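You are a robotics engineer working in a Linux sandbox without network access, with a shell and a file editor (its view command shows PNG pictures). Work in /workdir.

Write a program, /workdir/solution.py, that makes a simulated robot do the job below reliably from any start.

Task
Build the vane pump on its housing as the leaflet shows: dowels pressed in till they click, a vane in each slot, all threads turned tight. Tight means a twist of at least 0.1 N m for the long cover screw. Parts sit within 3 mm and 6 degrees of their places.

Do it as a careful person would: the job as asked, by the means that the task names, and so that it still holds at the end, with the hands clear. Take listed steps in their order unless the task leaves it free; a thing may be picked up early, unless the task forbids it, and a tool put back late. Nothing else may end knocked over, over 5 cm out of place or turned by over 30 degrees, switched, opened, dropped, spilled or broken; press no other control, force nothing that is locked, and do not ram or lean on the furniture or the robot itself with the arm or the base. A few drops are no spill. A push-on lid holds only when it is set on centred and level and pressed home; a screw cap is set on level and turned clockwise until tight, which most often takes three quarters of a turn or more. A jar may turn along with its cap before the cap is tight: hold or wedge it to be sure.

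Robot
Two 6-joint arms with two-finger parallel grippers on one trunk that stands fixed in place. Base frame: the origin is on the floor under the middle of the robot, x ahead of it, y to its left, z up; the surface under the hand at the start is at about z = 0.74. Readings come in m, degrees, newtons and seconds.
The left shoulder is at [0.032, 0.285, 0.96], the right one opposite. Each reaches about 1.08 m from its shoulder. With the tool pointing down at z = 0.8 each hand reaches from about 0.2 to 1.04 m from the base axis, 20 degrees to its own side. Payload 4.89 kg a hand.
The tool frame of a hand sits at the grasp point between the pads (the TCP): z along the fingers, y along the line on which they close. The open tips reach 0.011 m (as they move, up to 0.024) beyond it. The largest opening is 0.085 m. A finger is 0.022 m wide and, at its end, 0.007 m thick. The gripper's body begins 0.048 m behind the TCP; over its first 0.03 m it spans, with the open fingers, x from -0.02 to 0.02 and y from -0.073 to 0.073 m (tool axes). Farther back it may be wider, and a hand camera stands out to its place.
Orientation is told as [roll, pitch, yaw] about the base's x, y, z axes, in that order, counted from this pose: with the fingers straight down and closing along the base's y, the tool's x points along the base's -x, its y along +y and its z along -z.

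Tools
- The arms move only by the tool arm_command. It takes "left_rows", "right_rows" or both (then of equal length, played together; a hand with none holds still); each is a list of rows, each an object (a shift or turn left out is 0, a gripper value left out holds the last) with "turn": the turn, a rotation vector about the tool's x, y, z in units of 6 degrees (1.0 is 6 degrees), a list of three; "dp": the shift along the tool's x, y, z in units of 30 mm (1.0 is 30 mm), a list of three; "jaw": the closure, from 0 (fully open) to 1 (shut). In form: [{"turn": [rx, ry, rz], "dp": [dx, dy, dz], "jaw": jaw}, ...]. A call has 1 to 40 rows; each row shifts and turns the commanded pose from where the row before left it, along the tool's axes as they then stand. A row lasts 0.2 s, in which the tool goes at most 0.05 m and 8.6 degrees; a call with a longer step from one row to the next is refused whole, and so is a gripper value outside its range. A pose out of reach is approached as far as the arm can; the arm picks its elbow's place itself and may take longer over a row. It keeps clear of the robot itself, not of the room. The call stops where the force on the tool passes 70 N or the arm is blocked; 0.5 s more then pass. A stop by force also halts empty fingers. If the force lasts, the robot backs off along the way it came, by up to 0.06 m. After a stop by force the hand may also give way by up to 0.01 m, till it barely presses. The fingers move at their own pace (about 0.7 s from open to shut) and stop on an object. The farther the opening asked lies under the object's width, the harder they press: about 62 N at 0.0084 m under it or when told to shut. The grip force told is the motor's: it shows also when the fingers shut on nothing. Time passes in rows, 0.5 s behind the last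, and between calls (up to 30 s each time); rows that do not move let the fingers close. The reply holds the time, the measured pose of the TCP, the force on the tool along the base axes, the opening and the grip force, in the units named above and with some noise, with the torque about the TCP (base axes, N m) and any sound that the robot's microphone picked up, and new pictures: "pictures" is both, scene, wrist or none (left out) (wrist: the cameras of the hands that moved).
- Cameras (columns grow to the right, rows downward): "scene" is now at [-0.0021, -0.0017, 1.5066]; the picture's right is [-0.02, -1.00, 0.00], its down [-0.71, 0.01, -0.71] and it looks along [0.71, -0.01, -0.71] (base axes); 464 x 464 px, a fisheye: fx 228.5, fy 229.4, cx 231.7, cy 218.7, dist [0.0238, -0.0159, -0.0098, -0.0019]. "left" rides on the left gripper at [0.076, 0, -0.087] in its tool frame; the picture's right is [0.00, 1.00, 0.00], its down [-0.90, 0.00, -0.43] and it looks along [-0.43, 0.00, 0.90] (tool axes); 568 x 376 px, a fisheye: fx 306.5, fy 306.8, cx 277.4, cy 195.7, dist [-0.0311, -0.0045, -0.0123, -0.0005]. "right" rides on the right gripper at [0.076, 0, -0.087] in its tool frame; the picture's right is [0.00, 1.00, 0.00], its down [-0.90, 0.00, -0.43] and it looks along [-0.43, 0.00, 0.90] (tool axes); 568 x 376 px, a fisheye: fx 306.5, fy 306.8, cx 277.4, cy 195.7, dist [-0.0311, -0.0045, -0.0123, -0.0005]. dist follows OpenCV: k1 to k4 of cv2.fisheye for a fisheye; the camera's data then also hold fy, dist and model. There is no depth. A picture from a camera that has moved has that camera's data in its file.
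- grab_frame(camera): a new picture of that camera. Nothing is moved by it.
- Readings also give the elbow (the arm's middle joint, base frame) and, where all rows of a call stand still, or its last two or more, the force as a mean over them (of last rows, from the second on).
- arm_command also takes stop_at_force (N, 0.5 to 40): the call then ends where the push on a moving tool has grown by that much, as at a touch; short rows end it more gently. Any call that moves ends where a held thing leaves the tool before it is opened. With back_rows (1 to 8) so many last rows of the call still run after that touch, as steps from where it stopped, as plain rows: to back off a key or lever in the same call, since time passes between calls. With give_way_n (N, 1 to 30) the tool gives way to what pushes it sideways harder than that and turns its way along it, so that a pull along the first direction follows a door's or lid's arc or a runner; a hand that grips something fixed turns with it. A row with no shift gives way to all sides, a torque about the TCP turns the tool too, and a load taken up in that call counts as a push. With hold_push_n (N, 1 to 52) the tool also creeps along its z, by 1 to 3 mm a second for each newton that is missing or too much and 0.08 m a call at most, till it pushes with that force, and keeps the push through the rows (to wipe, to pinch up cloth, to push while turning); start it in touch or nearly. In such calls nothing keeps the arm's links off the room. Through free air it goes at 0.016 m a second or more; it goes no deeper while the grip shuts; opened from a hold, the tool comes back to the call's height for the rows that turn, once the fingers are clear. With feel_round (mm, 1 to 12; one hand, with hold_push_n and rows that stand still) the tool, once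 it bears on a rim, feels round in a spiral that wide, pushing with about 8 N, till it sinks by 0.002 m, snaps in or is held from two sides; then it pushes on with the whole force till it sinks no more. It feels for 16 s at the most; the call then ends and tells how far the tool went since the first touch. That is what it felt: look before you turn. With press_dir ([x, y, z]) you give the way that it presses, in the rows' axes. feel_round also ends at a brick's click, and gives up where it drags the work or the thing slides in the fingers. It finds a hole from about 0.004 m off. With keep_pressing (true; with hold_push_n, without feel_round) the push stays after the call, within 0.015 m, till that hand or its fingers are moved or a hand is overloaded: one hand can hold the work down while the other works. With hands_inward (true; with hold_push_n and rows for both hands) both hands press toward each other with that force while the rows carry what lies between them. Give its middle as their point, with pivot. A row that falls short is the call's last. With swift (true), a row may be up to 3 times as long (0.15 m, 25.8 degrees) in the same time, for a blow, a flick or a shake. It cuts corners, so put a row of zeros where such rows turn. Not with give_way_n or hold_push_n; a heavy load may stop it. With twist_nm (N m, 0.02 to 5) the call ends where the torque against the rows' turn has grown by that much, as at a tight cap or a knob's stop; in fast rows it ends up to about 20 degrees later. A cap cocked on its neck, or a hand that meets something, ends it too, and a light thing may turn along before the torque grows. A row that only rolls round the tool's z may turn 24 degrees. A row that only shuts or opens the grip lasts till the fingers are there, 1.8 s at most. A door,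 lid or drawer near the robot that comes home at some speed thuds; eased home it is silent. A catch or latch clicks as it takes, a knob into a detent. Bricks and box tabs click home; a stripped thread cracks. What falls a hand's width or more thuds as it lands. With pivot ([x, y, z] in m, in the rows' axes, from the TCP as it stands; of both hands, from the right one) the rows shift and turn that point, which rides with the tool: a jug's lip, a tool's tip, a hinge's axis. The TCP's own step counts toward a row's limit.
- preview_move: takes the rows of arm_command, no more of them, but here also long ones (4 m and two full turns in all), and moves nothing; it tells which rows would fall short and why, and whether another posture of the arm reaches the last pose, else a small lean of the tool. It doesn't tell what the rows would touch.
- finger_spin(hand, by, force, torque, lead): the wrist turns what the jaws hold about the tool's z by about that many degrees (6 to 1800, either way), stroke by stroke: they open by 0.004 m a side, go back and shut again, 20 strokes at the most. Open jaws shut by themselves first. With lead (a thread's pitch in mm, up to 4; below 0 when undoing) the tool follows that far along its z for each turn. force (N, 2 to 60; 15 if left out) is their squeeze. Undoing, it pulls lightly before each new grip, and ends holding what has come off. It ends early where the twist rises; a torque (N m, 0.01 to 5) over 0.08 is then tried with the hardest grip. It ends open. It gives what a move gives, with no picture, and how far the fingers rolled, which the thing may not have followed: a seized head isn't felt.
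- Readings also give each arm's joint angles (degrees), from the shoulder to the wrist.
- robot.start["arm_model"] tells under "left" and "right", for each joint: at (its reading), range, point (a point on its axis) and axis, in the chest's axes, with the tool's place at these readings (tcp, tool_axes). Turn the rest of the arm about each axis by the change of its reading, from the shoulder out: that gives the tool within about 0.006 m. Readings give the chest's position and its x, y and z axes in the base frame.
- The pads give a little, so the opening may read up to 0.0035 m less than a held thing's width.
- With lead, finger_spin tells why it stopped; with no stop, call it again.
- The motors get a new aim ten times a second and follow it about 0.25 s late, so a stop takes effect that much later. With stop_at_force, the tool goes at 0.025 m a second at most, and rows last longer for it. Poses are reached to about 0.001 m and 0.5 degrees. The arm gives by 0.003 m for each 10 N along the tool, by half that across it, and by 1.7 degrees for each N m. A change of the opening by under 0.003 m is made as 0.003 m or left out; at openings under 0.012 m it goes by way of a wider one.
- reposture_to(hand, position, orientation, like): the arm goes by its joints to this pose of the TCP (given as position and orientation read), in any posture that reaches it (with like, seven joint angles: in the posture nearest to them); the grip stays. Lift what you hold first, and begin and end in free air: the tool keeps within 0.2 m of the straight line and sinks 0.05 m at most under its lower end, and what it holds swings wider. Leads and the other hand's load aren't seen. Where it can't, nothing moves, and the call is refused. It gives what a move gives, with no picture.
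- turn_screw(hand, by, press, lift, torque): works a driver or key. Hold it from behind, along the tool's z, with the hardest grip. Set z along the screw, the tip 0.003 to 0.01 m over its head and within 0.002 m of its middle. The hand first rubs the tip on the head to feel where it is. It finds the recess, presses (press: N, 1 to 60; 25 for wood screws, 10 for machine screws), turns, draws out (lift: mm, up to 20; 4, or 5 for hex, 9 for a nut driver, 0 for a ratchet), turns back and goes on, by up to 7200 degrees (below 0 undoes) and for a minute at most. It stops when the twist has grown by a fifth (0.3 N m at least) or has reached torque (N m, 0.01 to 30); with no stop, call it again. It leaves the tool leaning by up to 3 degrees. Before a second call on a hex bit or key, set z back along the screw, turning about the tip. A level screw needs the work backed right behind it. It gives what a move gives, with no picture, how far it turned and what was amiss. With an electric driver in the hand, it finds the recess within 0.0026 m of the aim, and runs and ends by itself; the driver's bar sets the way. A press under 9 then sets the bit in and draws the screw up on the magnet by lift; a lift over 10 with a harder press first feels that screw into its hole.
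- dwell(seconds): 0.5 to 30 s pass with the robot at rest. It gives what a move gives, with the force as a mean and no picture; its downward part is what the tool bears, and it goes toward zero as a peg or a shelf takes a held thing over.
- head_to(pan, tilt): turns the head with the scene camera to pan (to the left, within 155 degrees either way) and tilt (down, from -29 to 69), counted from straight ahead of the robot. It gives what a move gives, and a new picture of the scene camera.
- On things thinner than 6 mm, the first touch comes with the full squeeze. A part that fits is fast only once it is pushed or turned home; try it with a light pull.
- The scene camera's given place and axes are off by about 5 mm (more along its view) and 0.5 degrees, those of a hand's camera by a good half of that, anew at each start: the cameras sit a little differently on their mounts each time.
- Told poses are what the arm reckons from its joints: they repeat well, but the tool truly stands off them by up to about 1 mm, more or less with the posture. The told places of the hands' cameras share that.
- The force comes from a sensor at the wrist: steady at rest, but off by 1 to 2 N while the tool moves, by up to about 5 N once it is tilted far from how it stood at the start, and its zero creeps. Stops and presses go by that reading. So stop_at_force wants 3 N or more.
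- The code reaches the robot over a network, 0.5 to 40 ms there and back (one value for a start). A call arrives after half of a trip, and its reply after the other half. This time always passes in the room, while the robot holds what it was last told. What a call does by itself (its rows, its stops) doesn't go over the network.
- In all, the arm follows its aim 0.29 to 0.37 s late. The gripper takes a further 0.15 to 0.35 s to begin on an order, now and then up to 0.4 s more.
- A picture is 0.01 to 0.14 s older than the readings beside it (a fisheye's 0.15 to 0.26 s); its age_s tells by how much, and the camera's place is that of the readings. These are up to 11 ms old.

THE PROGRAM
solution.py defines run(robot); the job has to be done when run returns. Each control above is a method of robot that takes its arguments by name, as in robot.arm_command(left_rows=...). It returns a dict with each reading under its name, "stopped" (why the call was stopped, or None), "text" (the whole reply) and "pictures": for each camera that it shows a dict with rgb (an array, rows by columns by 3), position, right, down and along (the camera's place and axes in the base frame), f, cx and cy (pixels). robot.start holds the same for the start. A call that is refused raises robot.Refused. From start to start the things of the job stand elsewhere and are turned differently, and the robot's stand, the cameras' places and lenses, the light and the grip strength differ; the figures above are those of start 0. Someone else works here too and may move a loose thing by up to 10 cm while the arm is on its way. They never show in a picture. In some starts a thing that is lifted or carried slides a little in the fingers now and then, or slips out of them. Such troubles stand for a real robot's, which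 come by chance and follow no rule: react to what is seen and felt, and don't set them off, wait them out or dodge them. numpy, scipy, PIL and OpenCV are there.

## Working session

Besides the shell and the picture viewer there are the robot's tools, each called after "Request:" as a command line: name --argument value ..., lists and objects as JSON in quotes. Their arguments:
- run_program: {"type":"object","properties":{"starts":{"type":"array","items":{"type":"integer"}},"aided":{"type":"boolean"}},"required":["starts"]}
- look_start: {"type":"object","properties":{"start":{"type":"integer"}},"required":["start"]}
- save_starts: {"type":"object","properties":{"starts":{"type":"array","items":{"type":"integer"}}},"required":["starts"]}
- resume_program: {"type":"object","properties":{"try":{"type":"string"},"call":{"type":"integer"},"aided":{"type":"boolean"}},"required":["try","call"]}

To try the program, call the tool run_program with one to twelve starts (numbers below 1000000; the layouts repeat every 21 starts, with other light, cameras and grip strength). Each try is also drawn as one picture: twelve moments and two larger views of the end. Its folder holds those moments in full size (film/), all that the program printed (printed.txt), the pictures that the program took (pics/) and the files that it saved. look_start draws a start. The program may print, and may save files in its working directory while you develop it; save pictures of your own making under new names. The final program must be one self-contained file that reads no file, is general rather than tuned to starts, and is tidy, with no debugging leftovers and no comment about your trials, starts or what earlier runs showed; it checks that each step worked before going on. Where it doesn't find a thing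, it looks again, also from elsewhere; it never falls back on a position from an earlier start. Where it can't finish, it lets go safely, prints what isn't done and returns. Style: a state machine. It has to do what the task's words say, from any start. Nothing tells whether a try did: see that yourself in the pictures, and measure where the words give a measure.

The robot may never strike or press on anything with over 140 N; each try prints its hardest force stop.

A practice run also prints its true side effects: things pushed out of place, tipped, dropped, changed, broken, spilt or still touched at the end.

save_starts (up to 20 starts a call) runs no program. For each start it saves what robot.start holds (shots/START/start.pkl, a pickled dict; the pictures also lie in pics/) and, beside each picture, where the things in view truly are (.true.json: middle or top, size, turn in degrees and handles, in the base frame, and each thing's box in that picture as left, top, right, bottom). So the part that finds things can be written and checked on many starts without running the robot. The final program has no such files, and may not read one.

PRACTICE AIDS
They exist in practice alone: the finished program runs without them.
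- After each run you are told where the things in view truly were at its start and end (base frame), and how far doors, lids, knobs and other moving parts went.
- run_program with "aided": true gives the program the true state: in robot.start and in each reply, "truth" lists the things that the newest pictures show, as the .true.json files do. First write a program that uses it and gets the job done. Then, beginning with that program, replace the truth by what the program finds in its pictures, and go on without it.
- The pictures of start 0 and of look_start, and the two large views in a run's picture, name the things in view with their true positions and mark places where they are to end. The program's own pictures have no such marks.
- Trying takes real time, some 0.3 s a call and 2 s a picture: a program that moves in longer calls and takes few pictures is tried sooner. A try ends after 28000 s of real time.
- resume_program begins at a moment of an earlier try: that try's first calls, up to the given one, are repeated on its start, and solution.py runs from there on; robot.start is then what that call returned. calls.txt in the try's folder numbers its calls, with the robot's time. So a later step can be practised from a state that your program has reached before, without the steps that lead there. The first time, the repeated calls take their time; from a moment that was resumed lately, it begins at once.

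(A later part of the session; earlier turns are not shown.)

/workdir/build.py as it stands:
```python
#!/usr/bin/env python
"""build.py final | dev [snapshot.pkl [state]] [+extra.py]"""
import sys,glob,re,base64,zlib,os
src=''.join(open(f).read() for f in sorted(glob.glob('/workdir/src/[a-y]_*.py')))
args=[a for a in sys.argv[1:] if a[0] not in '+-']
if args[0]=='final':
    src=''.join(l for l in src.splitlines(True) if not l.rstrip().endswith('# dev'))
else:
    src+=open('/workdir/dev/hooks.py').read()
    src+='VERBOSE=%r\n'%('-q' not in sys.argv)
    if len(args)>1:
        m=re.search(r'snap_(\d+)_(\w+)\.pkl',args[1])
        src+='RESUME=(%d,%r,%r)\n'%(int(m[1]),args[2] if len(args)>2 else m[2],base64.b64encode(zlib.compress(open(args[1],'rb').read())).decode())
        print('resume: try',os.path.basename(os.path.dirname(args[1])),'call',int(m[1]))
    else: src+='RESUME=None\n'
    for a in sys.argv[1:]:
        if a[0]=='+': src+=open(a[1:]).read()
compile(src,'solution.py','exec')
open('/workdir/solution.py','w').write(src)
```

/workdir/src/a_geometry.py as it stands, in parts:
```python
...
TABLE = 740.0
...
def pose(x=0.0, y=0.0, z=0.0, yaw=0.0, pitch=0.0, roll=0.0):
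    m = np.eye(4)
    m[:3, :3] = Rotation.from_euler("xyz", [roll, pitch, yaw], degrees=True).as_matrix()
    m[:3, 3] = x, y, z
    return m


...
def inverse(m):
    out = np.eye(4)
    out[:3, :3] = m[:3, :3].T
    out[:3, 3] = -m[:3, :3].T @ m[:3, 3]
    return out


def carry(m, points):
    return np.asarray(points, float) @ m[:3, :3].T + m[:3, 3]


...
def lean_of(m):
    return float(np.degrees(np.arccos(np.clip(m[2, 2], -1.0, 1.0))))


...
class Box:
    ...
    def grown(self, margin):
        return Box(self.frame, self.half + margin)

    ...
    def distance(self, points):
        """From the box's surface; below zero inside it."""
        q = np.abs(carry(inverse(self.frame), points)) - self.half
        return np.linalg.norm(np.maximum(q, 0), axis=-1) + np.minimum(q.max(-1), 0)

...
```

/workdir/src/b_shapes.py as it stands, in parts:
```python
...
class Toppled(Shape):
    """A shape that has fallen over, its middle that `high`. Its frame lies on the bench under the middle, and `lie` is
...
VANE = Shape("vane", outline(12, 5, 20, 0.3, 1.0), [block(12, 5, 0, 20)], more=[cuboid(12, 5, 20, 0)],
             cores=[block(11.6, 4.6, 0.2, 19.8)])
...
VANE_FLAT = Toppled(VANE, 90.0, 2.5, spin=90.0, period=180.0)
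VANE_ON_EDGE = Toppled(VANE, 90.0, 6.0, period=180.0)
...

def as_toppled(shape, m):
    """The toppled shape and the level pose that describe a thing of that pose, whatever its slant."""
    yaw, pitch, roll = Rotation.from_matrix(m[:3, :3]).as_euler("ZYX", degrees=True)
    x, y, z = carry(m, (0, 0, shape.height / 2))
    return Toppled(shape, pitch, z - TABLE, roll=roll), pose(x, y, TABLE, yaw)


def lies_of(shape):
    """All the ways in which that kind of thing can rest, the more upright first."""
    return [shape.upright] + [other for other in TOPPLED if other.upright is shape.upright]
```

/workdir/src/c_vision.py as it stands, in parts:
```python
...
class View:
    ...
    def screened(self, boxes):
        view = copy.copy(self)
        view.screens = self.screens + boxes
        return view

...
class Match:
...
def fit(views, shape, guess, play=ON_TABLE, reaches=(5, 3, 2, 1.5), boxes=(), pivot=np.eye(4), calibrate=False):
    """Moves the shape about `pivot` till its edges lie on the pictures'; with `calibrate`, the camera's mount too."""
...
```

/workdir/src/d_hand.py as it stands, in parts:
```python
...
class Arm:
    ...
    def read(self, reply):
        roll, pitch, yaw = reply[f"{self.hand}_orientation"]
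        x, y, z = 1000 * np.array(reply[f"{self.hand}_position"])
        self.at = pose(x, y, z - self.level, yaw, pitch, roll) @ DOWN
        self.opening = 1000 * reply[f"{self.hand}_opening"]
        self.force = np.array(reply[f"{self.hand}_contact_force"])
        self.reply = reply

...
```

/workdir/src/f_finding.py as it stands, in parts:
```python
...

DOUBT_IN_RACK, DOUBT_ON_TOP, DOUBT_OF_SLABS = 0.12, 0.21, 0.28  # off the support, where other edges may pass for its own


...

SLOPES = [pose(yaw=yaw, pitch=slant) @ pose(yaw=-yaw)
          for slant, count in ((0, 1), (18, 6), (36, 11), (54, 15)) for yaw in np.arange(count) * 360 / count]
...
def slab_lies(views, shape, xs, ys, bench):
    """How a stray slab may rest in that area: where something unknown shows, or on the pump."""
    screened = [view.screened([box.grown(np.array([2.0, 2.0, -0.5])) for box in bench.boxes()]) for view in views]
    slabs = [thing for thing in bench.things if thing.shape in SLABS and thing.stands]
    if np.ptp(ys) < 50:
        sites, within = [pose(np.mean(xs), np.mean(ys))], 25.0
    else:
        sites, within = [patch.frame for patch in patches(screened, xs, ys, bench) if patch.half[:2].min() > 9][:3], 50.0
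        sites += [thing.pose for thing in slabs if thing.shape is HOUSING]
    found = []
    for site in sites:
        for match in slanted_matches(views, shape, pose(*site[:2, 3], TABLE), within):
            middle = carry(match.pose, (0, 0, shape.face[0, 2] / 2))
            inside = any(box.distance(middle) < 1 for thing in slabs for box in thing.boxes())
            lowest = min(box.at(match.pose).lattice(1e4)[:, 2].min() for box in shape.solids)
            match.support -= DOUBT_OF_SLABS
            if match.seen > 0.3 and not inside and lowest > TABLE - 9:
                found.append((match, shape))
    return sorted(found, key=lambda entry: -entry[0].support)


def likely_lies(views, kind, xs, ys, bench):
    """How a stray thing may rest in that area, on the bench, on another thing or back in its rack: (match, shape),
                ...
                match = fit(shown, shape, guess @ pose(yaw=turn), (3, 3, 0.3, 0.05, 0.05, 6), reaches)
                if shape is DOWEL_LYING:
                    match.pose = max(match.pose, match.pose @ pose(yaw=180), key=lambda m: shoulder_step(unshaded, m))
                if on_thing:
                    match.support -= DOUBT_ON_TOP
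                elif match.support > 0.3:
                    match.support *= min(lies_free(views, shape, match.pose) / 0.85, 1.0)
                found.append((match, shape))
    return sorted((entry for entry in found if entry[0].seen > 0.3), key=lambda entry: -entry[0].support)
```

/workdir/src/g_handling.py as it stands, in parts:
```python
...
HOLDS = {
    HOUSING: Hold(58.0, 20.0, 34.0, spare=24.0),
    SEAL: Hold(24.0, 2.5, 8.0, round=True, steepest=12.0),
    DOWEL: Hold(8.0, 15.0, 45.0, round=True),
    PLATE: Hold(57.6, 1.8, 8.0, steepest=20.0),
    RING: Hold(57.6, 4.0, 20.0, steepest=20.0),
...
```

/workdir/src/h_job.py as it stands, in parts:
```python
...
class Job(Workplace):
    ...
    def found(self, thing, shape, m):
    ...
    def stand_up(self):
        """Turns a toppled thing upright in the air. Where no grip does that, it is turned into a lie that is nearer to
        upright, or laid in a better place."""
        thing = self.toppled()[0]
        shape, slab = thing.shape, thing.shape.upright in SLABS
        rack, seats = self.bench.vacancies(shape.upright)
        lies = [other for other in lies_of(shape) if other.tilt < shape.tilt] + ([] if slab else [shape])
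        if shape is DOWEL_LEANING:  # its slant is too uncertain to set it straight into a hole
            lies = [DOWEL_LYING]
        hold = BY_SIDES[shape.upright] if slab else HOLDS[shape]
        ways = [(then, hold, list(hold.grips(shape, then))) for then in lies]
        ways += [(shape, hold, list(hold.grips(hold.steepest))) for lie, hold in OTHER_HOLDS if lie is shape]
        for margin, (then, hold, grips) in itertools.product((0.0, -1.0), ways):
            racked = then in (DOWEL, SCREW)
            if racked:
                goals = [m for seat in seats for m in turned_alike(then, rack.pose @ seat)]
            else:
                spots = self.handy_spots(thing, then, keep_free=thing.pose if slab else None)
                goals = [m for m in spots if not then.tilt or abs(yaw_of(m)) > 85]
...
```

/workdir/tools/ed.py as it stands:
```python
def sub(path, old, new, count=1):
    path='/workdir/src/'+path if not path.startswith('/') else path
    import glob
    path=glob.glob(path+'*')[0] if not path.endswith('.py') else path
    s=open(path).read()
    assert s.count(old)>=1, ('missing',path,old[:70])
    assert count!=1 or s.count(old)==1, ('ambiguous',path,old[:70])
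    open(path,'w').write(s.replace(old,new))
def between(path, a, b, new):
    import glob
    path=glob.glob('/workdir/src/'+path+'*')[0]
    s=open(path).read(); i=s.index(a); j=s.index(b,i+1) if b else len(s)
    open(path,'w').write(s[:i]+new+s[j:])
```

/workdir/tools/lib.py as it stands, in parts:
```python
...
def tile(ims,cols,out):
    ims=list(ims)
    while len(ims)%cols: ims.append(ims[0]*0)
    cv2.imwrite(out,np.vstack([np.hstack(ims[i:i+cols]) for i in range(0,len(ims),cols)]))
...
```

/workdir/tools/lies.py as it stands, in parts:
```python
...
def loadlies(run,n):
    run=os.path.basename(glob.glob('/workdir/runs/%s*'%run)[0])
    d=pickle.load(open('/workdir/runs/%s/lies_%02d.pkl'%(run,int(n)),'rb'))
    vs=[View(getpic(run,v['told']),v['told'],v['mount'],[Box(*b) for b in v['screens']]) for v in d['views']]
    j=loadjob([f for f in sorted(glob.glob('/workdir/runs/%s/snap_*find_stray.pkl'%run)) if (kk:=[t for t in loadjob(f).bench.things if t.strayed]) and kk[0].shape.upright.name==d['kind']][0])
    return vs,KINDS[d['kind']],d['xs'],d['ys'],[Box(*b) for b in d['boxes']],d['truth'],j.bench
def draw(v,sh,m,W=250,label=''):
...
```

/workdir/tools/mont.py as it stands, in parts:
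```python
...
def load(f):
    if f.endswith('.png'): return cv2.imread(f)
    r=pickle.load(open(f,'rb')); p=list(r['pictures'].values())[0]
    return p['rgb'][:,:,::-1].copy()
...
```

```bash
cd /workdir && cat tools/pc.py; ls runs/066_start54/pics | sed -n '1,3p'; ls runs/066_start54/pics | grep png | awk -F_ '$1>=340 && $1<=366' | tr '\n' ' '; cat tools/lies.py
```

```text
"""pc.py RUN call call ... [box=x0,y0,x1,y1] [S=2] [C=4]: the pictures of those calls, cropped"""
import sys,glob,cv2,numpy as np
o=dict(box='0,0,568,376',S='1',C='3'); o.update(a.split('=') for a in sys.argv[2:] if '=' in a)
d=glob.glob('/workdir/runs/%s*'%sys.argv[1])[0]
calls=[int(l.split()[0]) for l in open(d+'/calls.txt') if 'grab_frame' in l]
fs=[f for f in sorted(glob.glob(d+'/pics/*.png'),key=lambda f:int(f.split('/')[-1].split('_')[0])) if '/000_' not in f]
calls=calls[-len(fs):]; x0,y0,x1,y1=map(int,o['box'].split(',')); ims=[]
for a in sys.argv[2:]:
    if '=' in a: continue
    i=int(np.abs(np.array(calls)-int(a)).argmin()); im=cv2.imread(fs[i])[y0:y1,x0:x1]
    im=cv2.resize((255*(im/255)**.75).astype(np.uint8),None,fx=float(o['S']),fy=float(o['S']),interpolation=cv2.INTER_CUBIC)[::-1,::-1].copy()
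    cv2.putText(im,str(calls[i]),(3,14),0,.5,(0,255,255)); ims.append(im)
C=min(int(o['C']),len(ims))
while len(ims)%C: ims.append(ims[0]*0)
cv2.imwrite('/workdir/view/a.png',np.vstack([np.hstack(ims[i:i+C]) for i in range(0,len(ims),C)]))
000_left.json
000_left.png
000_right.json
346_right.png 348_right.png 358_right.png 360_right.png 362_right.png """lies.py run:n ... : reruns likely_lies, overlays the best"""
from dbg import *
KINDS={s.name:s for s in (ROTOR,SEAL,DOWEL,VANE,SCREW,PLATE,RING,COVER,DRIVER)}
def loadlies(run,n):
    run=os.path.basename(glob.glob('/workdir/runs/%s*'%run)[0])
    d=pickle.load(open('/workdir/runs/%s/lies_%02d.pkl'%(run,int(n)),'rb'))
    vs=[View(getpic(run,v['told']),v['told'],v['mount'],[Box(*b) for b in v['screens']]) for v in d['views']]
    j=loadjob([f for f in sorted(glob.glob('/workdir/runs/%s/snap_*find_stray.pkl'%run)) if (kk:=[t for t in loadjob(f).bench.things if t.strayed]) and kk[0].shape.upright.name==d['kind']][0])
    return vs,KINDS[d['kind']],d['xs'],d['ys'],[Box(*b) for b in d['boxes']],d['truth'],j.bench
def draw(v,sh,m,W=250,label=''):
    E=edges_at(m,sh.seen_from(carry(inverse(m),v.frame[:3,3]))); E=E[v.sees(E[:,:3],[c.at(m) for c in sh.cores])]
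    q=v.pixels(E[:,:3]); c=v.pixels(carry(m,(0,0,sh.height/2)))
    S=float(np.clip(W/1.5/max(np.ptp(q,axis=0).max(),10),1,7)) if len(q) else 3
    M=np.array([[S,0,W/2-S*c[0]],[0,S,W/2-S*c[1]]]); im=cv2.warpAffine((255*(v.rgb.clip(0,255)/255)**0.75).astype(np.uint8)[:,:,::-1],M,(W,W),flags=cv2.INTER_CUBIC)
    if len(q):
        uv,n,f=v.trace(E,2.5); ok=f&(np.abs(((uv-q)*n).sum(1))<1.6)
        for p,o in zip(q,ok): cv2.circle(im,tuple(np.round((M[:,:2]@p+M[:,2])*16).astype(int)),14,(0,255,0) if o else (0,0,255),-1,cv2.LINE_AA,4)
    cv2.putText(im,label,(3,12),0,.4,(0,255,255)); return im
if __name__=='__main__':
    ims=[]
    for a in sys.argv[1:]:
        vs,kind,xs,ys,boxes,truth,bench=loadlies(*a.split(':')); t=time.time()
        bench.boxes=lambda: boxes
        if 200<np.ptp(xs)<300: xs,ys=xs+np.array([-90,90]),ys+np.array([-90,90])
        r=likely_lies(vs,kind,xs,ys,bench)
        print(a,'%.1fs'%(time.time()-t),"; ".join(f"{s.tilt:.0f}/{s.height:.0f} ({m.pose[0,3]:.0f} {m.pose[1,3]:.0f} {m.pose[2,3]:.0f} y{yaw_of(m.pose):.0f}) {m.support:.2f}/{m.score:.2f}" for m,s in r[:4]),[t for t in truth if t[2]>3])
        if r: ims+=[draw(v,r[0][1],r[0][0].pose,label=a) for v in vs[:3]]
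    tile(ims,min(6,len(ims)),'/workdir/view/a.png')
```

```bash
cd /workdir/tools && cat > t64.py <<'E'
from lies import *
vs,kind,xs,ys,boxes,truth,bench=loadlies('066_start54',5)
m=pose(890,-160.3,744,0)
tile([draw(v,VANE,m,W=420) for v in vs]+[draw(v,VANE,pose(887,-160.5,747),W=420) for v in vs],len(vs),'/workdir/view/a.png')
E
OMP_NUM_THREADS=1 python t64.py 2>&1 | tail -5 | cut -c1-200
```

```text
(no output)
```

View /workdir/view/a.png

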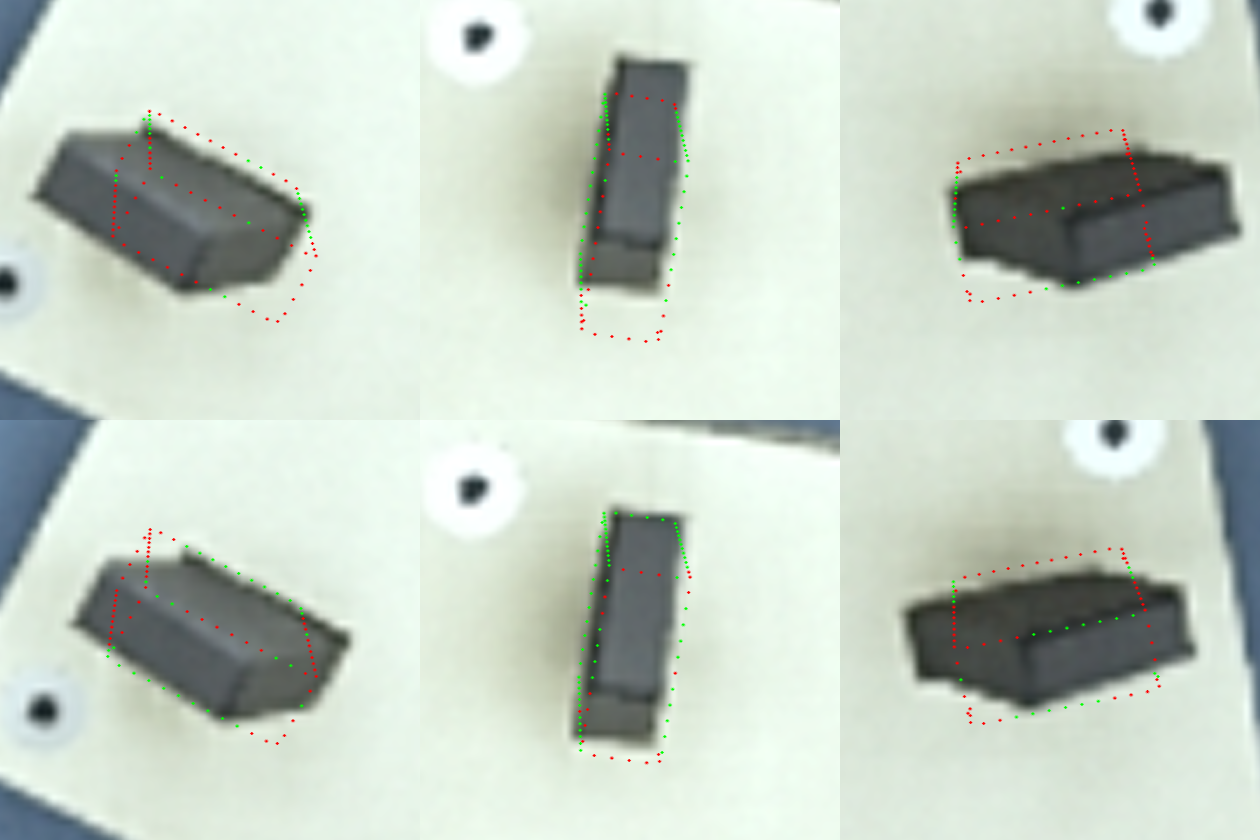

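```bash
cd /workdir && sed -n 40,135p src/b_shapes.py; grep -h "FOUND vane" runs/0[3-6]*/log.txt | sed 's/.*FOUND//' | awk '{print $2, $5}' | sort | uniq -c | sort -rn | head -20; for f in runs/0[4-6]*/log.txt; do grep -H "lies [0-9]*:" $f | grep -c . >/dev/null; done; cat tools/dbg.py | head -30
```

```text
def face(z, dowel_radius, screw_radius, length=91.6, width=57.6):
    """What all the stacked parts have in common: the outline and the four holes."""
    return np.vstack([outline(length, width, z, 15.0)] + [arc(x, y, z, dowel_radius) for x, y in DOWEL_HOLES]
                     + [arc(x, y, z, screw_radius) for x, y in SCREW_HOLES])


def ports(z):
    return all_round(np.vstack([arc(0, 0, z, 17.0, 28, 62), arc(0, 0, z, 22.0, 28, 62)]), 4)


def rotor_face(z):
    sides = [line((9.0, y, z), (20.0, y, z), 1.5) for y in (-2.85, 2.85)]
    return all_round(np.vstack(sides + [arc(0, 0, z, 20.8, 11, 49, spacing=2.0)]), 6)


def cuboid(length, width, top, bottom):
    uprights = [line((x, y, bottom), (x, y, top), 1.5)
                for x in (-length / 2, length / 2) for y in (-width / 2, width / 2)]
    return np.vstack(uprights + [outline(length, width, bottom, 0.3, 1.0)])


@dataclass
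class Rod:
    """A cylinder on the z axis of `frame`. Its outline depends on where it is seen from."""
    radius: float
    bottom: float
    top: float
    foot: bool = False  # whether its lower rim stands out
    crown: bool = False  # whether its upper rim does
    frame: np.ndarray = field(default_factory=pose)

    def outline(self, eye):
        x, y, z = carry(inverse(self.frame), eye)
        toward = np.degrees(np.arctan2(y, x))
        spread = np.degrees(np.arccos(min(self.radius / (np.hypot(x, y) + 1e-9), 1.0)))
        side = line((self.radius, 0, self.bottom), (self.radius, 0, self.top), 2.0)
        edges = [edges_at(pose(yaw=toward + turn), side) for turn in (-spread, spread)]
        for shown, height, facing in ((self.foot, self.bottom, z < self.bottom), (self.crown, self.top, z > self.top)):
            if shown:
                half = 180 if facing else 80
                spacing = max(1.2, self.radius / 7)
                edges.append(arc(0, 0, height, self.radius, toward - half, toward + half, spacing=spacing))
        return edges_at(self.frame, np.vstack(edges))


@dataclass(eq=False)
class Shape:
    name: str
    face: np.ndarray  # the edges in the plane by which it is searched for
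    solids: list  # boxes that hold all of it
    period: float = 180.0  # it looks the same after this turn; 0 if it is round
    more: list = field(default_factory=list)  # edges in other planes
    rods: list = field(default_factory=list)
    cores: list = field(default_factory=list)  # boxes inside it that hide some of its own edges
    underside: np.ndarray = None  # the edges that show when it lies face down

    def __post_init__(self):
        self.edges = np.vstack([self.face] + self.more)
        self.radius = float(np.hypot(self.edges[:, 0], self.edges[:, 1]).max())
        self.height = max(box.lattice(50.0)[:, 2].max() for box in self.solids)
        self.upright, self.lie, self.slope, self.tilt = self, np.eye(4), np.eye(4), 0.0

    def seen_from(self, eye):
        if self.underside is not None and eye[2] < 0:
            return self.underside
        return np.vstack([self.edges] + [rod.outline(eye) for rod in self.rods])


class Toppled(Shape):
    """A shape that has fallen over, its middle that `high`. Its frame lies on the bench under the middle, and `lie` is
    the upright shape's pose in that frame: without `roll` it fell the way of x."""

    def __init__(self, upright, pitch, high, rods=(), spin=0.0, period=360.0, roll=0.0):
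        slope = pose(pitch=pitch, roll=roll)
        lie = raised(slope, high) @ pose(z=-upright.height / 2, yaw=spin)
        cores = [core for rod in rods for core in round_core(rod.radius, rod.bottom + 0.3, rod.top)] or upright.cores
        self.lines = [] if rods else [edges_at(lie, upright.edges)]
        self.rods = [replace(rod, frame=lie) for rod in rods]
        cores, above = [core.at(lie) for core in cores], np.array([0.1, 0.1, 2000.0])
        face = self.seen_from(above)
        face = face[(np.abs(face[:, 5]) < 0.85) & ~np.any([core.hides(above, face[:, :3]) for core in cores], 0)]
        step = min(high / 2, 6.0)
        face[:, 2], face[:, 5] = high + step * np.round((face[:, 2] - high) / step), 0.0
        face[:, 3:] /= np.linalg.norm(face[:, 3:], axis=1, keepdims=True)
        solids = [box.at(lie) for box in upright.solids]
        super().__init__(f"toppled {upright.name}", face, solids, period, [], self.rods, cores)
        self.upright, self.lie, self.slope, self.tilt = upright, lie, slope, max(round(lean_of(lie), 1), 0.1)

    def seen_from(self, eye):
        return np.vstack(self.lines + [rod.outline(eye) for rod in self.rods])


def turned_alike(shape, m):
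    """All the poses in which the shape looks the same."""
      5 0.0 754.
      2 0.0 753.9]
      2 0.0 -219.5
      1 0.0 812.
      1 0.0 761.
      1 0.0 -269.7
      1 0.0 -260.2
      1 0.0 -253.2
      1 0.0 -241.2
      1 0.0 -220.
      1 0.0 -219.4
      1 0.0 -181.1
      1 0.0 -178.4
      1 0.0 -142.5
      1 0.0 -130.4
      1 0.0 -118.9
"""dbg.py run i j k ... [S=4] [W=280] : overlays fits"""
from lib import *
import json,os
_J={}
def getpic(run,told):
    if run not in _J: _J[run]=[(f,json.load(open(f))) for f in sorted(glob.glob('/workdir/runs/%s/pics/*t.json'%run)) if 'true' not in f]
    f,p=min(_J[run],key=lambda e: size(np.array(e[1]['position'][:2])*1000-told[:2,3])+0.05*abs(e[1]['position'][2]*1000-told[2,3])+100*size(np.array(e[1]['right'])-told[:3,0]))
    p=dict(p); p['rgb']=cv2.imread(f[:-5]+'.png')[:,:,::-1].copy(); p['dist']=np.array(p['dist']); return p
def offset(run):
    import re
    m=re.search(r'RESUME=\((\d+)',open('/workdir/runs/%s/solution.py'%run).read()); return int(m[1]) if m else 0
def load(run,i,F=None):
    f=(F or pickle.load(open('/workdir/runs/%s/fits.pkl'%run,'rb')))[i]; vs=[]
    for d in f['views']:
        v=View(getpic(run,d['told']),d['told'],d['mount'],[Box(*b) for b in d['screens']]); vs.append(v)
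    s=f['shape']; sh=Shape(s['name'],s['face'],[Box(*b) for b in s['solids']],s['period'],s['more'],[Rod(**r) for r in s['rods']],[Box(*b) for b in s['cores']])
    k=dict(f['k'])
    if 'boxes' in k: k['boxes']=[Box(*b) for b in k['boxes']]
    return f,vs,sh,k
def pair(v,sh,m,boxes,S,W,label='',dots=True):
    im=cv2.resize((255*(v.rgb.clip(0,255)/255)**0.75).astype(np.uint8)[:,:,::-1],None,fx=S,fy=S,interpolation=cv2.INTER_CUBIC)
    P=carry(m,sh.seen_from(carry(inverse(m),v.frame[:3,3]))[:,:3]); ok=v.sees(P,[c.at(m) for c in sh.cores]+list(boxes)); q=v.pixels(P)
    if dots:
      for p,o in zip(q,ok):
        if o: cv2.circle(im,tuple(np.round(((p+.5)*S-.5)*16).astype(int)),12,(0,0,255) if sh.name!='lip seal' else (0,255,0),-1,cv2.LINE_AA,4)
    c=q.mean(0)*S; x0=int(np.clip(c[0]-W/2,0,im.shape[1]-W)); y0=int(np.clip(c[1]-W/2,0,im.shape[0]-W))
    im=im[y0:y0+W,x0:x0+W][::-1,::-1].copy(); cv2.putText(im,label,(3,12),0,.45,(0,255,255)); return im
if __name__=='__main__':
    o=dict(S='0',W='280',C='4',D='1'); o.update(a.split('=') for a in sys.argv[2:] if '=' in a); ims=[]
    for a in sys.argv[2:]:
```

```bash
cd /workdir/tools && cat > t65.py <<'E'
from lies import *
import sys
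cases=[]
for f in sorted(glob.glob('/workdir/runs/0[4-6]*/lies_*.pkl')):
    try: d=pickle.load(open(f,'rb'))
    except Exception: continue
    if d['kind']=='vane' and np.ptp(d['ys'])<50: cases.append((f.split('/')[3],int(f[-6:-4])))
print(len(cases),cases)
pickle.dump(cases,open('/tmp/vcases.pkl','wb'))
E
OMP_NUM_THREADS=1 python t65.py | cut -c1-2500
cat > t66.py <<'E'
from lies import *
vs,kind,xs,ys,boxes,truth,bench=loadlies('066_start54',5)
bench.boxes=lambda: boxes
r=likely_lies(vs,kind,xs,ys,bench)
views=[v.screened([box.grown(np.array([2.0, 2.0, -0.5])) for box in boxes]) for v in vs]
middle=pose(z=10.0)
TURNS=[pose(yaw=yaw,pitch=pitch,roll=roll) for yaw in range(0,180,30) for pitch in range(-60,91,30) for roll in (0,35,-35,70,-70) ]
for match,shape in r[:3]:
    t=time.time()
    c=pose(*carry(match.pose@shape.lie,(0,0,10)))
    ms=[fit(views,VANE,c@T@inverse(middle),(5,5,5,20,20,20),(12,9,6,4,2),pivot=middle) for T in TURNS]
    ms.sort(key=lambda m:-m.support)
    print('%.1fs'%(time.time()-t),shape.tilt,[(np.round(carry(m.pose,(0,0,10)),1).tolist(),round(lean_of(m.pose)),round(m.support,2)) for m in ms[:6]])
E
OMP_NUM_THREADS=1 python t66.py 2>&1 | tail | cut -c1-400
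```

```text
100 [('040_start7', 10), ('040_start7', 12), ('040_start7', 14), ('040_start7', 16), ('040_start7', 17), ('040_start7', 18), ('040_start7', 20), ('040_start7', 22), ('041_start0', 4), ('041_start0', 5), ('041_start0', 6), ('041_start0', 7), ('041_start0', 9), ('041_start0', 10), ('041_start0', 11), ('041_start0', 12), ('041_start0', 14), ('041_start0', 15), ('041_start0', 16), ('041_start0', 18), ('041_start0', 20), ('041_start13', 6), ('041_start13', 7), ('041_start13', 8), ('041_start13', 9), ('041_start13', 11), ('041_start13', 13), ('041_start13', 15), ('041_start13', 17), ('041_start16', 10), ('041_start16', 12), ('041_start16', 13), ('041_start16', 14), ('041_start16', 15), ('041_start16', 17), ('041_start19', 8), ('041_start19', 10), ('041_start19', 12), ('041_start19', 14), ('041_start19', 16), ('041_start19', 18), ('041_start19', 20), ('041_start19', 22), ('041_start19', 24), ('041_start19', 26), ('047_start1', 2), ('047_start1', 4), ('047_start1', 6), ('047_start1', 8), ('047_start10', 4), ('047_start10', 6), ('047_start10', 8), ('047_start10', 10), ('047_start14', 4), ('047_start14', 6), ('047_start4', 12), ('047_start4', 13), ('047_start4', 14), ('047_start4', 15), ('047_start7', 4), ('047_start7', 6), ('047_start7', 8), ('047_start7', 10), ('047_start7', 12), ('053_start42', 2), ('053_start42', 4), ('053_start42', 5), ('053_start42', 6), ('053_start42', 7), ('053_start42', 9), ('066_start54', 4), ('066_start54', 5), ('066_start54', 6), ('066_start54', 7), ('066_start54', 9), ('066_start54', 10), ('066_start54', 11), ('066_start54', 12), ('066_start54', 14), ('066_start54', 15), ('066_start54', 16), ('066_start54', 17), ('066_start54', 19), ('066_start54', 20), ('066_start54', 21), ('066_start54', 22), ('066_start54', 24), ('066_start54', 25), ('066_start54',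 26), ('066_start54', 27), ('066_start54', 29), ('066_start54', 30), ('066_start54', 31), ('066_start54', 32), ('066_start58', 2), ('066_start58', 4), ('066_start58', 6), ('066_start59', 4), ('066_start60', 6), ('066_start60', 8)]
8.2s 0.0 [([888.1, -160.6, 756.0], 27, np.float64(0.81)), ([888.1, -160.6, 756.0], 27, np.float64(0.81)), ([888.1, -160.6, 756.0], 27, np.float64(0.79)), ([891.5, -166.1, 746.7], 74, np.float64(0.72)), ([887.5, -159.2, 744.8], 82, np.float64(0.71)), ([889.0, -160.8, 755.8], 17, np.float64(0.64))]
8.2s 90.0 [([883.8, -172.9, 747.7], 85, np.float64(0.78)), ([883.9, -172.5, 748.3], 87, np.float64(0.75)), ([883.2, -169.1, 746.6], 75, np.float64(0.73)), ([884.0, -172.6, 748.0], 88, np.float64(0.72)), ([882.8, -168.7, 747.4], 80, np.float64(0.7)), ([885.8, -175.5, 743.4], 49, np.float64(0.68))]
8.7s 90.0 [([888.1, -160.6, 756.0], 26, np.float64(0.81)), ([888.1, -160.6, 756.0], 27, np.float64(0.81)), ([888.1, -160.6, 756.0], 26, np.float64(0.8)), ([888.1, -160.6, 756.0], 27, np.float64(0.8)), ([887.0, -161.6, 746.7], 85, np.float64(0.61)), ([886.9, -162.9, 748.1], 87, np.float64(0.6))]
```

```bash
cd /workdir/tools && cat > t67.py <<'E'
from lies import *
import sys
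cases=pickle.load(open('/tmp/vcases.pkl','rb'))
cases=[c for c in cases if not (c[0]=='066_start54' and c[1]>17)]
middle=pose(z=10.0)
for run,n in cases[int(sys.argv[1])::2]:
  try:
    vs,kind,xs,ys,boxes,truth,bench=loadlies(run,n)
    bench.boxes=lambda: boxes
    r=likely_lies(vs,kind,xs,ys,bench)
    if not r: print(run,n,'none'); continue
    views=[v.screened([box.grown(np.array([2.0, 2.0, -0.5])) for box in boxes]) for v in vs]
    match,shape=r[0]
    c=pose(*carry(match.pose@shape.lie,(0,0,10)))
    ms=[fit(views,VANE,c@pose(0,0,0,*a)@inverse(middle),(5,5,5,20,20,20),(12,9,6,4,2),pivot=middle) for a in itertools.product(range(0,180,36),range(-60,61,30),(0,45,90,135))]
    def free(m):
        p=carry(m.pose,(0,0,10)); return min([p[2]-TABLE]+[b.distance(p) for b in boxes])
    ms=[m for m in ms if free(m)>1.5 and m.seen>0.3]
    ms.sort(key=lambda m:-m.support)
    print(run,n,'%d %s %.2f |'%(shape.tilt,np.round(c[:3,3]).astype(int).tolist(),match.support),*['%s l%d f%.0f %.2f s%.2f;'%(np.round(carry(m.pose,(0,0,10))).astype(int).tolist(),lean_of(m.pose),free(m),m.support,m.seen) for m in ms[:1]],flush=True)
  except Exception as e: print(run,n,'ERR',repr(e)[:60],flush=True)
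E
export OMP_NUM_THREADS=1; (timeout 570 python t67.py 0 > /tmp/a0.txt 2>&1 &); timeout 570 python t67.py 1 > /tmp/a1.txt 2>&1; sleep 5; cat /tmp/a0.txt /tmp/a1.txt | sort -k1,1 -k2,2n | cut -c1-130
```

```text
040_start7 10 ERR ValueError('min() iterable argument is empty')
040_start7 12 ERR ValueError('min() iterable argument is empty')
040_start7 14 ERR ValueError('min() iterable argument is empty')
040_start7 16 ERR ValueError('min() iterable argument is empty')
040_start7 17 ERR ValueError('min() iterable argument is empty')
040_start7 18 ERR ValueError('min() iterable argument is empty')
040_start7 20 ERR ValueError('min() iterable argument is empty')
040_start7 22 ERR ValueError('min() iterable argument is empty')
041_start0 4 ERR ValueError('min() iterable argument is empty')
041_start0 5 ERR ValueError('min() iterable argument is empty')
041_start0 6 ERR ValueError('min() iterable argument is empty')
041_start0 7 ERR ValueError('min() iterable argument is empty')
041_start0 9 ERR ValueError('min() iterable argument is empty')
041_start0 10 ERR ValueError('min() iterable argument is empty')
041_start0 11 ERR ValueError('min() iterable argument is empty')
041_start0 12 ERR ValueError('min() iterable argument is empty')
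041_start0 14 ERR ValueError('min() iterable argument is empty')
041_start0 15 ERR ValueError('min() iterable argument is empty')
041_start0 16 ERR ValueError('min() iterable argument is empty')
041_start0 18 ERR ValueError('min() iterable argument is empty')
041_start0 20 ERR ValueError('min() iterable argument is empty')
041_start13 6 ERR ValueError('min() iterable argument is empty')
041_start13 7 ERR ValueError('min() iterable argument is empty')
041_start13 8 ERR ValueError('min() iterable argument is empty')
041_start13 9 ERR ValueError('min() iterable argument is empty')
041_start13 11 ERR ValueError('min() iterable argument is empty')
041_start13 13 ERR ValueError('min() iterable argument is empty')
041_start13 15 ERR ValueError('min() iterable argument is empty')
041_start13 17 ERR ValueError('min() iterable argument is empty')
041_start16 10 ERR ValueError('min() iterable argument is empty')
041_start16 12 ERR ValueError('min() iterable argument is empty')
041_start16 13 ERR ValueError('min() iterable argument is empty')
041_start16 14 ERR ValueError('min() iterable argument is empty')
041_start16 15 ERR ValueError('min() iterable argument is empty')
041_start16 17 ERR ValueError('min() iterable argument is empty')
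041_start19 8 ERR ValueError('min() iterable argument is empty')
041_start19 10 ERR ValueError('min() iterable argument is empty')
041_start19 12 ERR ValueError('min() iterable argument is empty')
041_start19 14 ERR ValueError('min() iterable argument is empty')
041_start19 16 ERR ValueError('min() iterable argument is empty')
041_start19 18 ERR ValueError('min() iterable argument is empty')
041_start19 20 ERR ValueError('min() iterable argument is empty')
041_start19 22 ERR ValueError('min() iterable argument is empty')
041_start19 24 ERR ValueError('min() iterable argument is empty')
041_start19 26 ERR ValueError('min() iterable argument is empty')
047_start1 2 ERR ValueError('min() iterable argument is empty')
047_start1 4 ERR ValueError('min() iterable argument is empty')
047_start1 6 ERR ValueError('min() iterable argument is empty')
047_start1 8 ERR ValueError('min() iterable argument is empty')
047_start10 4 ERR ValueError('min() iterable argument is empty')
047_start10 6 ERR ValueError('min() iterable argument is empty')
047_start10 8 ERR ValueError('min() iterable argument is empty')
047_start10 10 ERR ValueError('min() iterable argument is empty')
047_start14 4 ERR ValueError('min() iterable argument is empty')
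047_start14 6 ERR ValueError('min() iterable argument is empty')
047_start4 12 ERR ValueError('min() iterable argument is empty')
047_start4 13 ERR ValueError('min() iterable argument is empty')
047_start4 14 ERR ValueError('min() iterable argument is empty')
047_start4 15 ERR ValueError('min() iterable argument is empty')
047_start7 4 ERR ValueError('min() iterable argument is empty')
047_start7 6 ERR ValueError('min() iterable argument is empty')
047_start7 8 ERR ValueError('min() iterable argument is empty')
047_start7 10 ERR ValueError('min() iterable argument is empty')
047_start7 12 ERR ValueError('min() iterable argument is empty')
053_start42 2 0 [840, -80, 754] 0.76 | [839, -79, 753] l3 f2 0.82 s0.52;
053_start42 4 90 [890, -164, 757] 0.51 | [890, -164, 757] l86 f6 0.72 s0.77;
053_start42 5 90 [839, -167, 754] 0.29 | [836, -162, 754] l74 f3 0.38 s0.68;
053_start42 6 90 [688, -135, 804] 0.38 | [688, -133, 805] l78 f3 0.64 s0.46;
053_start42 7 90 [866, -220, 774] 0.33 | [868, -217, 774] l65 f2 0.47 s0.61;
053_start42 9 90 [760, -259, 746] 0.80 | [760, -260, 747] l86 f7 0.79 s0.75;
066_start54 4 90 [722, 5, 808] 0.34 | [720, 4, 806] l103 f4 0.61 s0.47;
066_start54 5 0 [890, -161, 754] 0.31 | [888, -161, 756] l26 f5 0.81 s0.58;
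066_start54 6 90 [721, -64, 775] 0.27 | [719, -65, 780] l16 f7 0.56 s0.60;
066_start54 7 90 [722, -27, 808] 0.35 | [720, -25, 807] l77 f5 0.62 s0.56;
066_start54 9 90 [721, 5, 808] 0.34 | [721, 4, 807] l10 f5 0.66 s0.51;
066_start54 10 90 [884, -163, 754] 0.29 | [887, -160, 755] l19 f4 0.62 s0.56;
066_start54 11 0 [730, -16, 812] 0.37 | [733, -18, 809] l16 f7 0.64 s0.61;
066_start54 12 0 [708, -2, 812] 0.38 | [706, -4, 811] l161 f9 0.72 s0.70;
066_start54 14 90 [722, 5, 808] 0.35 | [720, 4, 806] l102 f4 0.54 s0.46;
066_start54 15 90 [853, -395, 812] 0.17 | [853, -396, 814] l121 f4 0.38 s0.72;
066_start54 16 0 [721, -73, 783] 0.36 | [720, -67, 775] l21 f2 0.60 s0.51;
066_start54 17 0 [890, -161, 754] 0.31 | [888, -161, 755] l26 f4 0.82 s0.57;
066_start58 2 90 [879, -198, 753] 0.65 | [879, -198, 754] l71 f3 0.90 s0.72;
066_start58 4 0 [879, -220, 761] 0.44 | [879, -220, 753] l2 f2 0.77 s0.50;
066_start58 6 0 [879, -220, 761] 0.41 | [880, -220, 753] l4 f2 0.80 s0.52;
066_start59 4 90 [874, -95, 753] 0.66 | [874, -95, 754] l89 f3 0.89 s0.78;
066_start60 6 0 [879, -80, 754] 0.57 | [884, -80, 756] l102 f5 0.55 s0.67;
066_start60 8 0 [880, -81, 754] 0.63 | [883, -81, 756] l92 f5 0.51 s0.61;
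```

```bash
cd /workdir && python - <<'E'
exec(open('tools/ed.py').read())
sub('b','''        self.upright, self.lie, self.slope, self.tilt = upright, lie, slope, max(round(lean_of(lie), 1), 0.1)
''','''        self.upright, self.lie, self.slope, self.tilt = upright, lie, slope, max(round(lean_of(lie), 1), 0.1)
        self.like = self  # the lie that it is handled like
''')
sub('b','''def as_toppled(shape, m):
    """The toppled shape and the level pose that describe a thing of that pose, whatever its slant."""
    yaw, pitch, roll = Rotation.from_matrix(m[:3, :3]).as_euler("ZYX", degrees=True)
    x, y, z = carry(m, (0, 0, shape.height / 2))
    return Toppled(shape, pitch, z - TABLE, roll=roll), pose(x, y, TABLE, yaw)
''','''def as_toppled(shape, m, spin=0.0):
    """The toppled shape and the level pose that describe a thing of that pose, whatever its slant."""
    yaw, pitch, roll = Rotation.from_matrix((m @ pose(yaw=-spin))[:3, :3]).as_euler("ZYX", degrees=True)
    x, y, z = carry(m, (0, 0, shape.height / 2))
    return Toppled(shape, pitch, z - TABLE, spin=spin, roll=roll), pose(x, y, TABLE, yaw)
''')
sub('f','''DOUBT_IN_RACK, DOUBT_ON_TOP, DOUBT_OF_SLABS = 0.12, 0.21, 0.28  # off the support, where other edges may pass for its own
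''','''DOUBT_IN_RACK, DOUBT_ON_TOP, DOUBT_OF_SLANT = 0.12, 0.21, 0.28  # off the support, where other edges may pass for its own
''')
sub('f','match.support -= DOUBT_OF_SLABS','match.support -= DOUBT_OF_SLANT')
sub('f','''SLOPES = [''','''def propped_vane(views, near, boxes):
    """How a vane with its middle about there may rest at any slant, in the mouth of its slot or against something."""
    middle, matches = pose(z=VANE.height / 2), []
    for turn in itertools.product(range(0, 180, 36), range(-60, 61, 30), range(0, 180, 45)):
        match = fit(views, VANE, pose(*near, *turn) @ inverse(middle), (5, 5, 5, 20, 20, 20), (12, 9, 6, 4, 2), pivot=middle)
        centre = (match.pose @ middle)[:3, 3]
        if match.seen > 0.4 and min(centre[2] - TABLE, *(box.distance(centre) for box in boxes)) > 1.5:
            matches.append(match)
    for match in sorted(matches, key=lambda match: -match.support)[:1]:
        alike = [match.pose @ middle @ pose(yaw=yaw, roll=roll) @ inverse(middle) for yaw in (0, 180) for roll in (0, 180)]
        flat = abs(match.pose[2, 1]) > abs(match.pose[2, 0]) + 0.2
        spin = 90.0 if flat else 0.0
        shape, m = as_toppled(VANE, max(alike, key=lambda m: m[2, 2] - (m @ pose(yaw=-spin))[2, 0]), spin)
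        shape.like = VANE_FLAT if flat else VANE_ON_EDGE
        yield Match(m, match.support - DOUBT_OF_SLANT, match.seen), shape


SLOPES = [''')
sub('f','''    return sorted((entry for entry in found if entry[0].seen > 0.3), key=lambda entry: -entry[0].support)
''','''    found = sorted((entry for entry in found if entry[0].seen > 0.3), key=lambda entry: -entry[0].support)
    for match, shape in found[:1]:
        if kind is VANE and np.ptp(ys) < 50 and match.support < 0.5:
            found += propped_vane(views, carry(match.pose @ shape.lie, (0, 0, kind.height / 2)), boxes)
    return sorted(found, key=lambda entry: -entry[0].support)
''')
sub('h','''        lies = [other for other in lies_of(shape) if other.tilt < shape.tilt] + ([] if slab else [shape])
''','''        lies = [other for other in lies_of(shape) if other.tilt < shape.like.tilt] + ([] if slab else [shape.like])
''')
sub('h','''BY_SIDES[shape.upright] if slab else HOLDS[shape]
''','''BY_SIDES[shape.upright] if slab else HOLDS[shape.like]
''')
E
sed -n 20,36p src/a_geometry.py; awk '$1>=240 && $1<=340' runs/066_start60/log.txt | grep -v settle | cut -c1-190 | head -70;  ./build.py dev runs/066_start54/snap_0345_find_stray.pkl -q
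```

```text
class Setback(Exception):
    """A step did not work out; the job looks at the bench again and goes on from what it finds."""


# ---------------------------------------------------------------------------------------------------- geometry

def pose(x=0.0, y=0.0, z=0.0, yaw=0.0, pitch=0.0, roll=0.0):
    m = np.eye(4)
    m[:3, :3] = Rotation.from_euler("xyz", [roll, pitch, yaw], degrees=True).as_matrix()
    m[:3, 3] = x, y, z
    return m


DOWN = pose(pitch=180.0)  # the tool with its fingers straight down, closing along y


 240 #152    over [ 0.04 -0.04  2.51 -0.28  0.11  0.34] F [-0.2  1.   0.2] open 11.6
 241 #159    in hand rotor 2.1 0.44 of [0.45 0.66 0.   0.   0.   0.   0.  ]
 241 #159    over [ 0.04 -0.04  2.51 -0.28  0.11  0.34] F [-0.2  1.   0.2] open 11.6
 243 #159    over [ 0.11  0.32  2.57 -0.32 -0.38  0.34] F [0.4 1.6 2.2] open 11.6
 247 #159    over [ 0.36 -0.86  2.89 -0.01  0.14 -0.09] F [-0.1  0.5  0.8] open 11.6
 248 #166    in hand rotor 2.2 0.44 of [0.45 0.59 0.   0.   0.   0.   0.  ]
 248 #166    over [ 0.36 -0.86  2.89 -0.01  0.14 -0.09] F [-0.1  0.5  0.8] open 11.6
 250 #166    over [-0.28 -0.46  2.44 -0.27 -0.17 -0.09] F [-0.4  1.   0.4] open 11.6
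 255 #166    over [ 0.92  0.34  2.74 -0.27 -0.17 -0.09] F [0.2 1.  0.6] open 11.6
 256 #173    in hand rotor 2.1 0.44 of [0.45 0.46 0.   0.   0.   0.   0.  ]
 256 #173    over [ 0.92  0.34  2.74 -0.27 -0.17 -0.09] F [0.2 1.  0.6] open 11.6
 258 #173    over [ 0.02  0.74  2.34 -0.27 -0.17 -0.09] F [0.3 0.6 0.3] open 11.6
 266 #173    over [-0.54 -0.46  2.39 -0.01  0.14 -0.09] F [1.1 1.5 0.3] open 11.6
 267 #180    in hand rotor 2.1 0.44 of [0.45 0.51 0.   0.   0.   0.   0.  ]
 267 #180    over [-0.54 -0.46  2.39 -0.01  0.14 -0.09] F [1.1 1.5 0.3] open 11.6
 269 #180    over [-0.36 -0.23  2.37 -0.25 -0.44 -0.03] F [0.3 1.8 0.4] open 11.6
 278 #180    over [ 1.26 -0.5  21.31 -0.21  0.05 -0.12] F [-0.2  0.8  0.6] open 11.6
 279 #187    in hand rotor 0.7 0.41 of [0.48 0.43 0.36 0.32 0.38 0.21 0.22]
 279 #187    over [ 1.26 -0.5  21.31 -0.21  0.05 -0.12] F [-0.2  0.8  0.6] open 11.6
 281 #187    over [ 1.26 -0.5  21.31 -0.21  0.05 -0.12] F [-0.6  0.8  0.3] open 11.6
 284 #187    over [-0.31  0.87  2.17  0.27  0.03 -0.1 ] F [0.4 0.1 0.6] open 11.6
 285 #194    in hand rotor 2.2 0.44 of [0.47 0.48 0.   0.   0.   0.   0.  ]
 285 #194    over [-0.31  0.87  2.17  0.27  0.03 -0.1 ] F [0.4 0.1 0.6] open 11.6
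 287 #194    over [-0.23  0.79  2.19  0.21 -0.05 -0.1 ] F [0.9 0.2 0.5] open 11.6
 292 #194    over [-0.67 -1.57 22.64 -0.41 -0.05  0.44] F [0.  0.2 0.7] open 11.6
 293 #201    in hand rotor 0.4 0.41 of [0.41 0.36 0.33 0.29 0.34 0.19 0.26]
 293 #201    over [-0.67 -1.57 22.64 -0.41 -0.05  0.44] F [0.  0.2 0.7] open 11.6
 295 #201    over [-0.97 -1.17 22.34 -0.41 -0.05  0.44] F [0.1 0.6 0.3] open 11.6
 297 #201 !! set_rotor: the rotor does not go in
 297 #201 == recover  t=540 cpu=34
 299 #201    over [ 1.72 -1.08  2.3   0.15 -0.12 -0.24] F [-0.2 -0.3  0.8] open 11.6
 301 #201 == survey  t=553 cpu=35
 328 #201 == take_stock  t=588 cpu=35
 328 #201    pump: 0.65 of [0.65 0.19 0.14]
 328 #202    rotor: 0.72 of [0.72 0.14 0.11]
 328 #203    cover: 0.96 of [0.96 0.19 0.17]
 328 #204    dowel rack: 1.11 of [1.11 0.34 0.33]
 328 #205    vane rack: 1.03 of [1.03 0.33 0.26]
 328 #206    screw rack: 0.93 of [0.93 0.33 0.33]
 328 #207    driver votes 9.0 at 858 -372 [0.38]
 328 #207    pump (721.4 -30.9 740.0 y0.1 l0.0)
 328 #207    rotor (842.0 99.1 740.0 y33.9 l0.0)
 328 #207    cover (694.0 121.3 740.0 y74.1 l0.0)
 328 #207    dowel rack (869.3 370.1 740.0 y89.8 l0.0)
 328 #207    vane rack (860.1 -121.3 740.0 y89.5 l0.0)
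 328 #207    screw rack (870.0 -250.0 740.0 y89.9 l0.0)
 328 #207    driver's stand (849.8 -369.7 740.0 y0.0 l0.0)
 328 #207 == set_rotor  t=588 cpu=50
 328 #207    plan left take (842.0 99.1 804.9 y-6.1 l0.0) put (721.4 -30.9 827.9 y-39.9 l0.0)
 330 #208    locate rotor (841.7 99.2 740.0 y34.0 l0.0) moved [-0.13  0.31  0.09] sup 0.99 seen 0.99
 332 #209    locate rotor (841.9 99.3 740.0 y33.9 l0.0) moved [ 0.15 -0.09 -0.11] sup 0.97 seen 0.77
 334 #209    gripped rotor opening 11.6 46.9 N off [ 0.1   0.    0.42  0.   -0.   -0.  ] F [0.3 0.2 0.4]
 336 #209       [arm_command] stopped in row 4 (left hand): the held thing left the tool; the commanded pose is now the measured one 
 336 #209 !! set_rotor: the rotor has left the fingers
 336 #209 == recover  t=616 cpu=51
 336 #209 == find_stray  t=616 cpu=51
resume: try 066_start54 call 345
```

Request:
resume_program --try "066_start54" --call 345

```text
start 54: the program ran to its end; ended at 1157 s after 243 calls; force stops 0; side effects: none; picture: runs/067_start54/film.png
truly, at the start (base frame, m): vane pump housing middle [0.771, 0.02, 0.757], turned -24.0 degrees; lip seal middle [0.998, -0.031, 0.744], turned 114.0 degrees; bronze port plate middle [0.757, 0.256, 0.744], turned 121.0 degrees; cam ring middle [0.929, 0.123, 0.75], turned -101.0 degrees; slotted rotor middle [1.007, 0.026, 0.765], turned 88.0 degrees; carbon vane middle [0.89, -0.08, 0.754], turned 0.0 degrees; carbon vane middle [0.89, -0.12, 0.754], turned 0.0 degrees; carbon vane middle [0.89, -0.16, 0.754], turned 0.0 degrees; carbon vane middle [0.93, -0.12, 0.754], turned 0.0 degrees; carbon vane middle [0.93, -0.16, 0.754], turned 0.0 degrees; vane pump cover middle [0.761, -0.145, 0.752], turned 46.0 degrees; stepped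 dowel middle [0.92, 0.358, 0.776], turned -90.0 degrees; stepped dowel middle [0.92, 0.324, 0.776], turned -90.0 degrees; long cover screw middle [0.92, -0.23, 0.768], turned -90.0 degrees; long cover screw middle [0.92, -0.27, 0.768], turned -90.0 degrees; electric cross screwdriver middle [0.9, -0.371, 0.899], turned 0.0 degrees
truly, at the end (base frame, m): vane pump housing middle [0.722, -0.011, 0.757], turned -92.0 degrees; bronze port plate middle [0.722, -0.011, 0.778], turned 89.0 degrees; cam ring middle [0.722, -0.011, 0.792], turned 89.0 degrees; slotted rotor middle [0.722, -0.011, 0.788], turned 92.0 degrees; carbon vane middle [0.709, -0.004, 0.792], turned -28.0 degrees; carbon vane middle [0.722, -0.026, 0.792], turned 92.0 degrees; carbon vane middle [0.735, -0.018, 0.792], turned 152.0 degrees; carbon vane middle [0.736, -0.003, 0.792], turned -148.0 degrees; carbon vane middle [0.722, 0.004, 0.792], turned -89.0 degrees; vane pump cover middle [0.722, -0.01, 0.814], turned 89.0 degrees; stepped dowel middle [0.705, -0.044, 0.787], turned -122.0 degrees; stepped dowel middle [0.739, 0.023, 0.787], turned -40.0 degrees; long cover screw middle [0.719, 0.026, 0.792], turned -100.0 degrees; long cover screw middle [0.725, -0.048, 0.792], turned -41.0 degrees; electric cross screwdriver middle [0.902, -0.369, 0.899], turned 0.0 degrees; way bar (green end pushed in: it drives in; red: o middle [0.901, -0.374, 0.848], slid to 0.005 (shut -0.005, open 0.005)
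truly, parts that move: way bar (green end pushed in: it drives in; red: o slides from -5 (shut) to 5 (open) mm: 5 at the start, 5 to 5 on the way, 5 at the end; electric cross screwdriver shaft turns from 0 (shut) to 360 (open) degrees: 0 at the start, 0 to 0 on the way, 0 at the end
set_vane: the vane has left the fingers
The pump is built.
```

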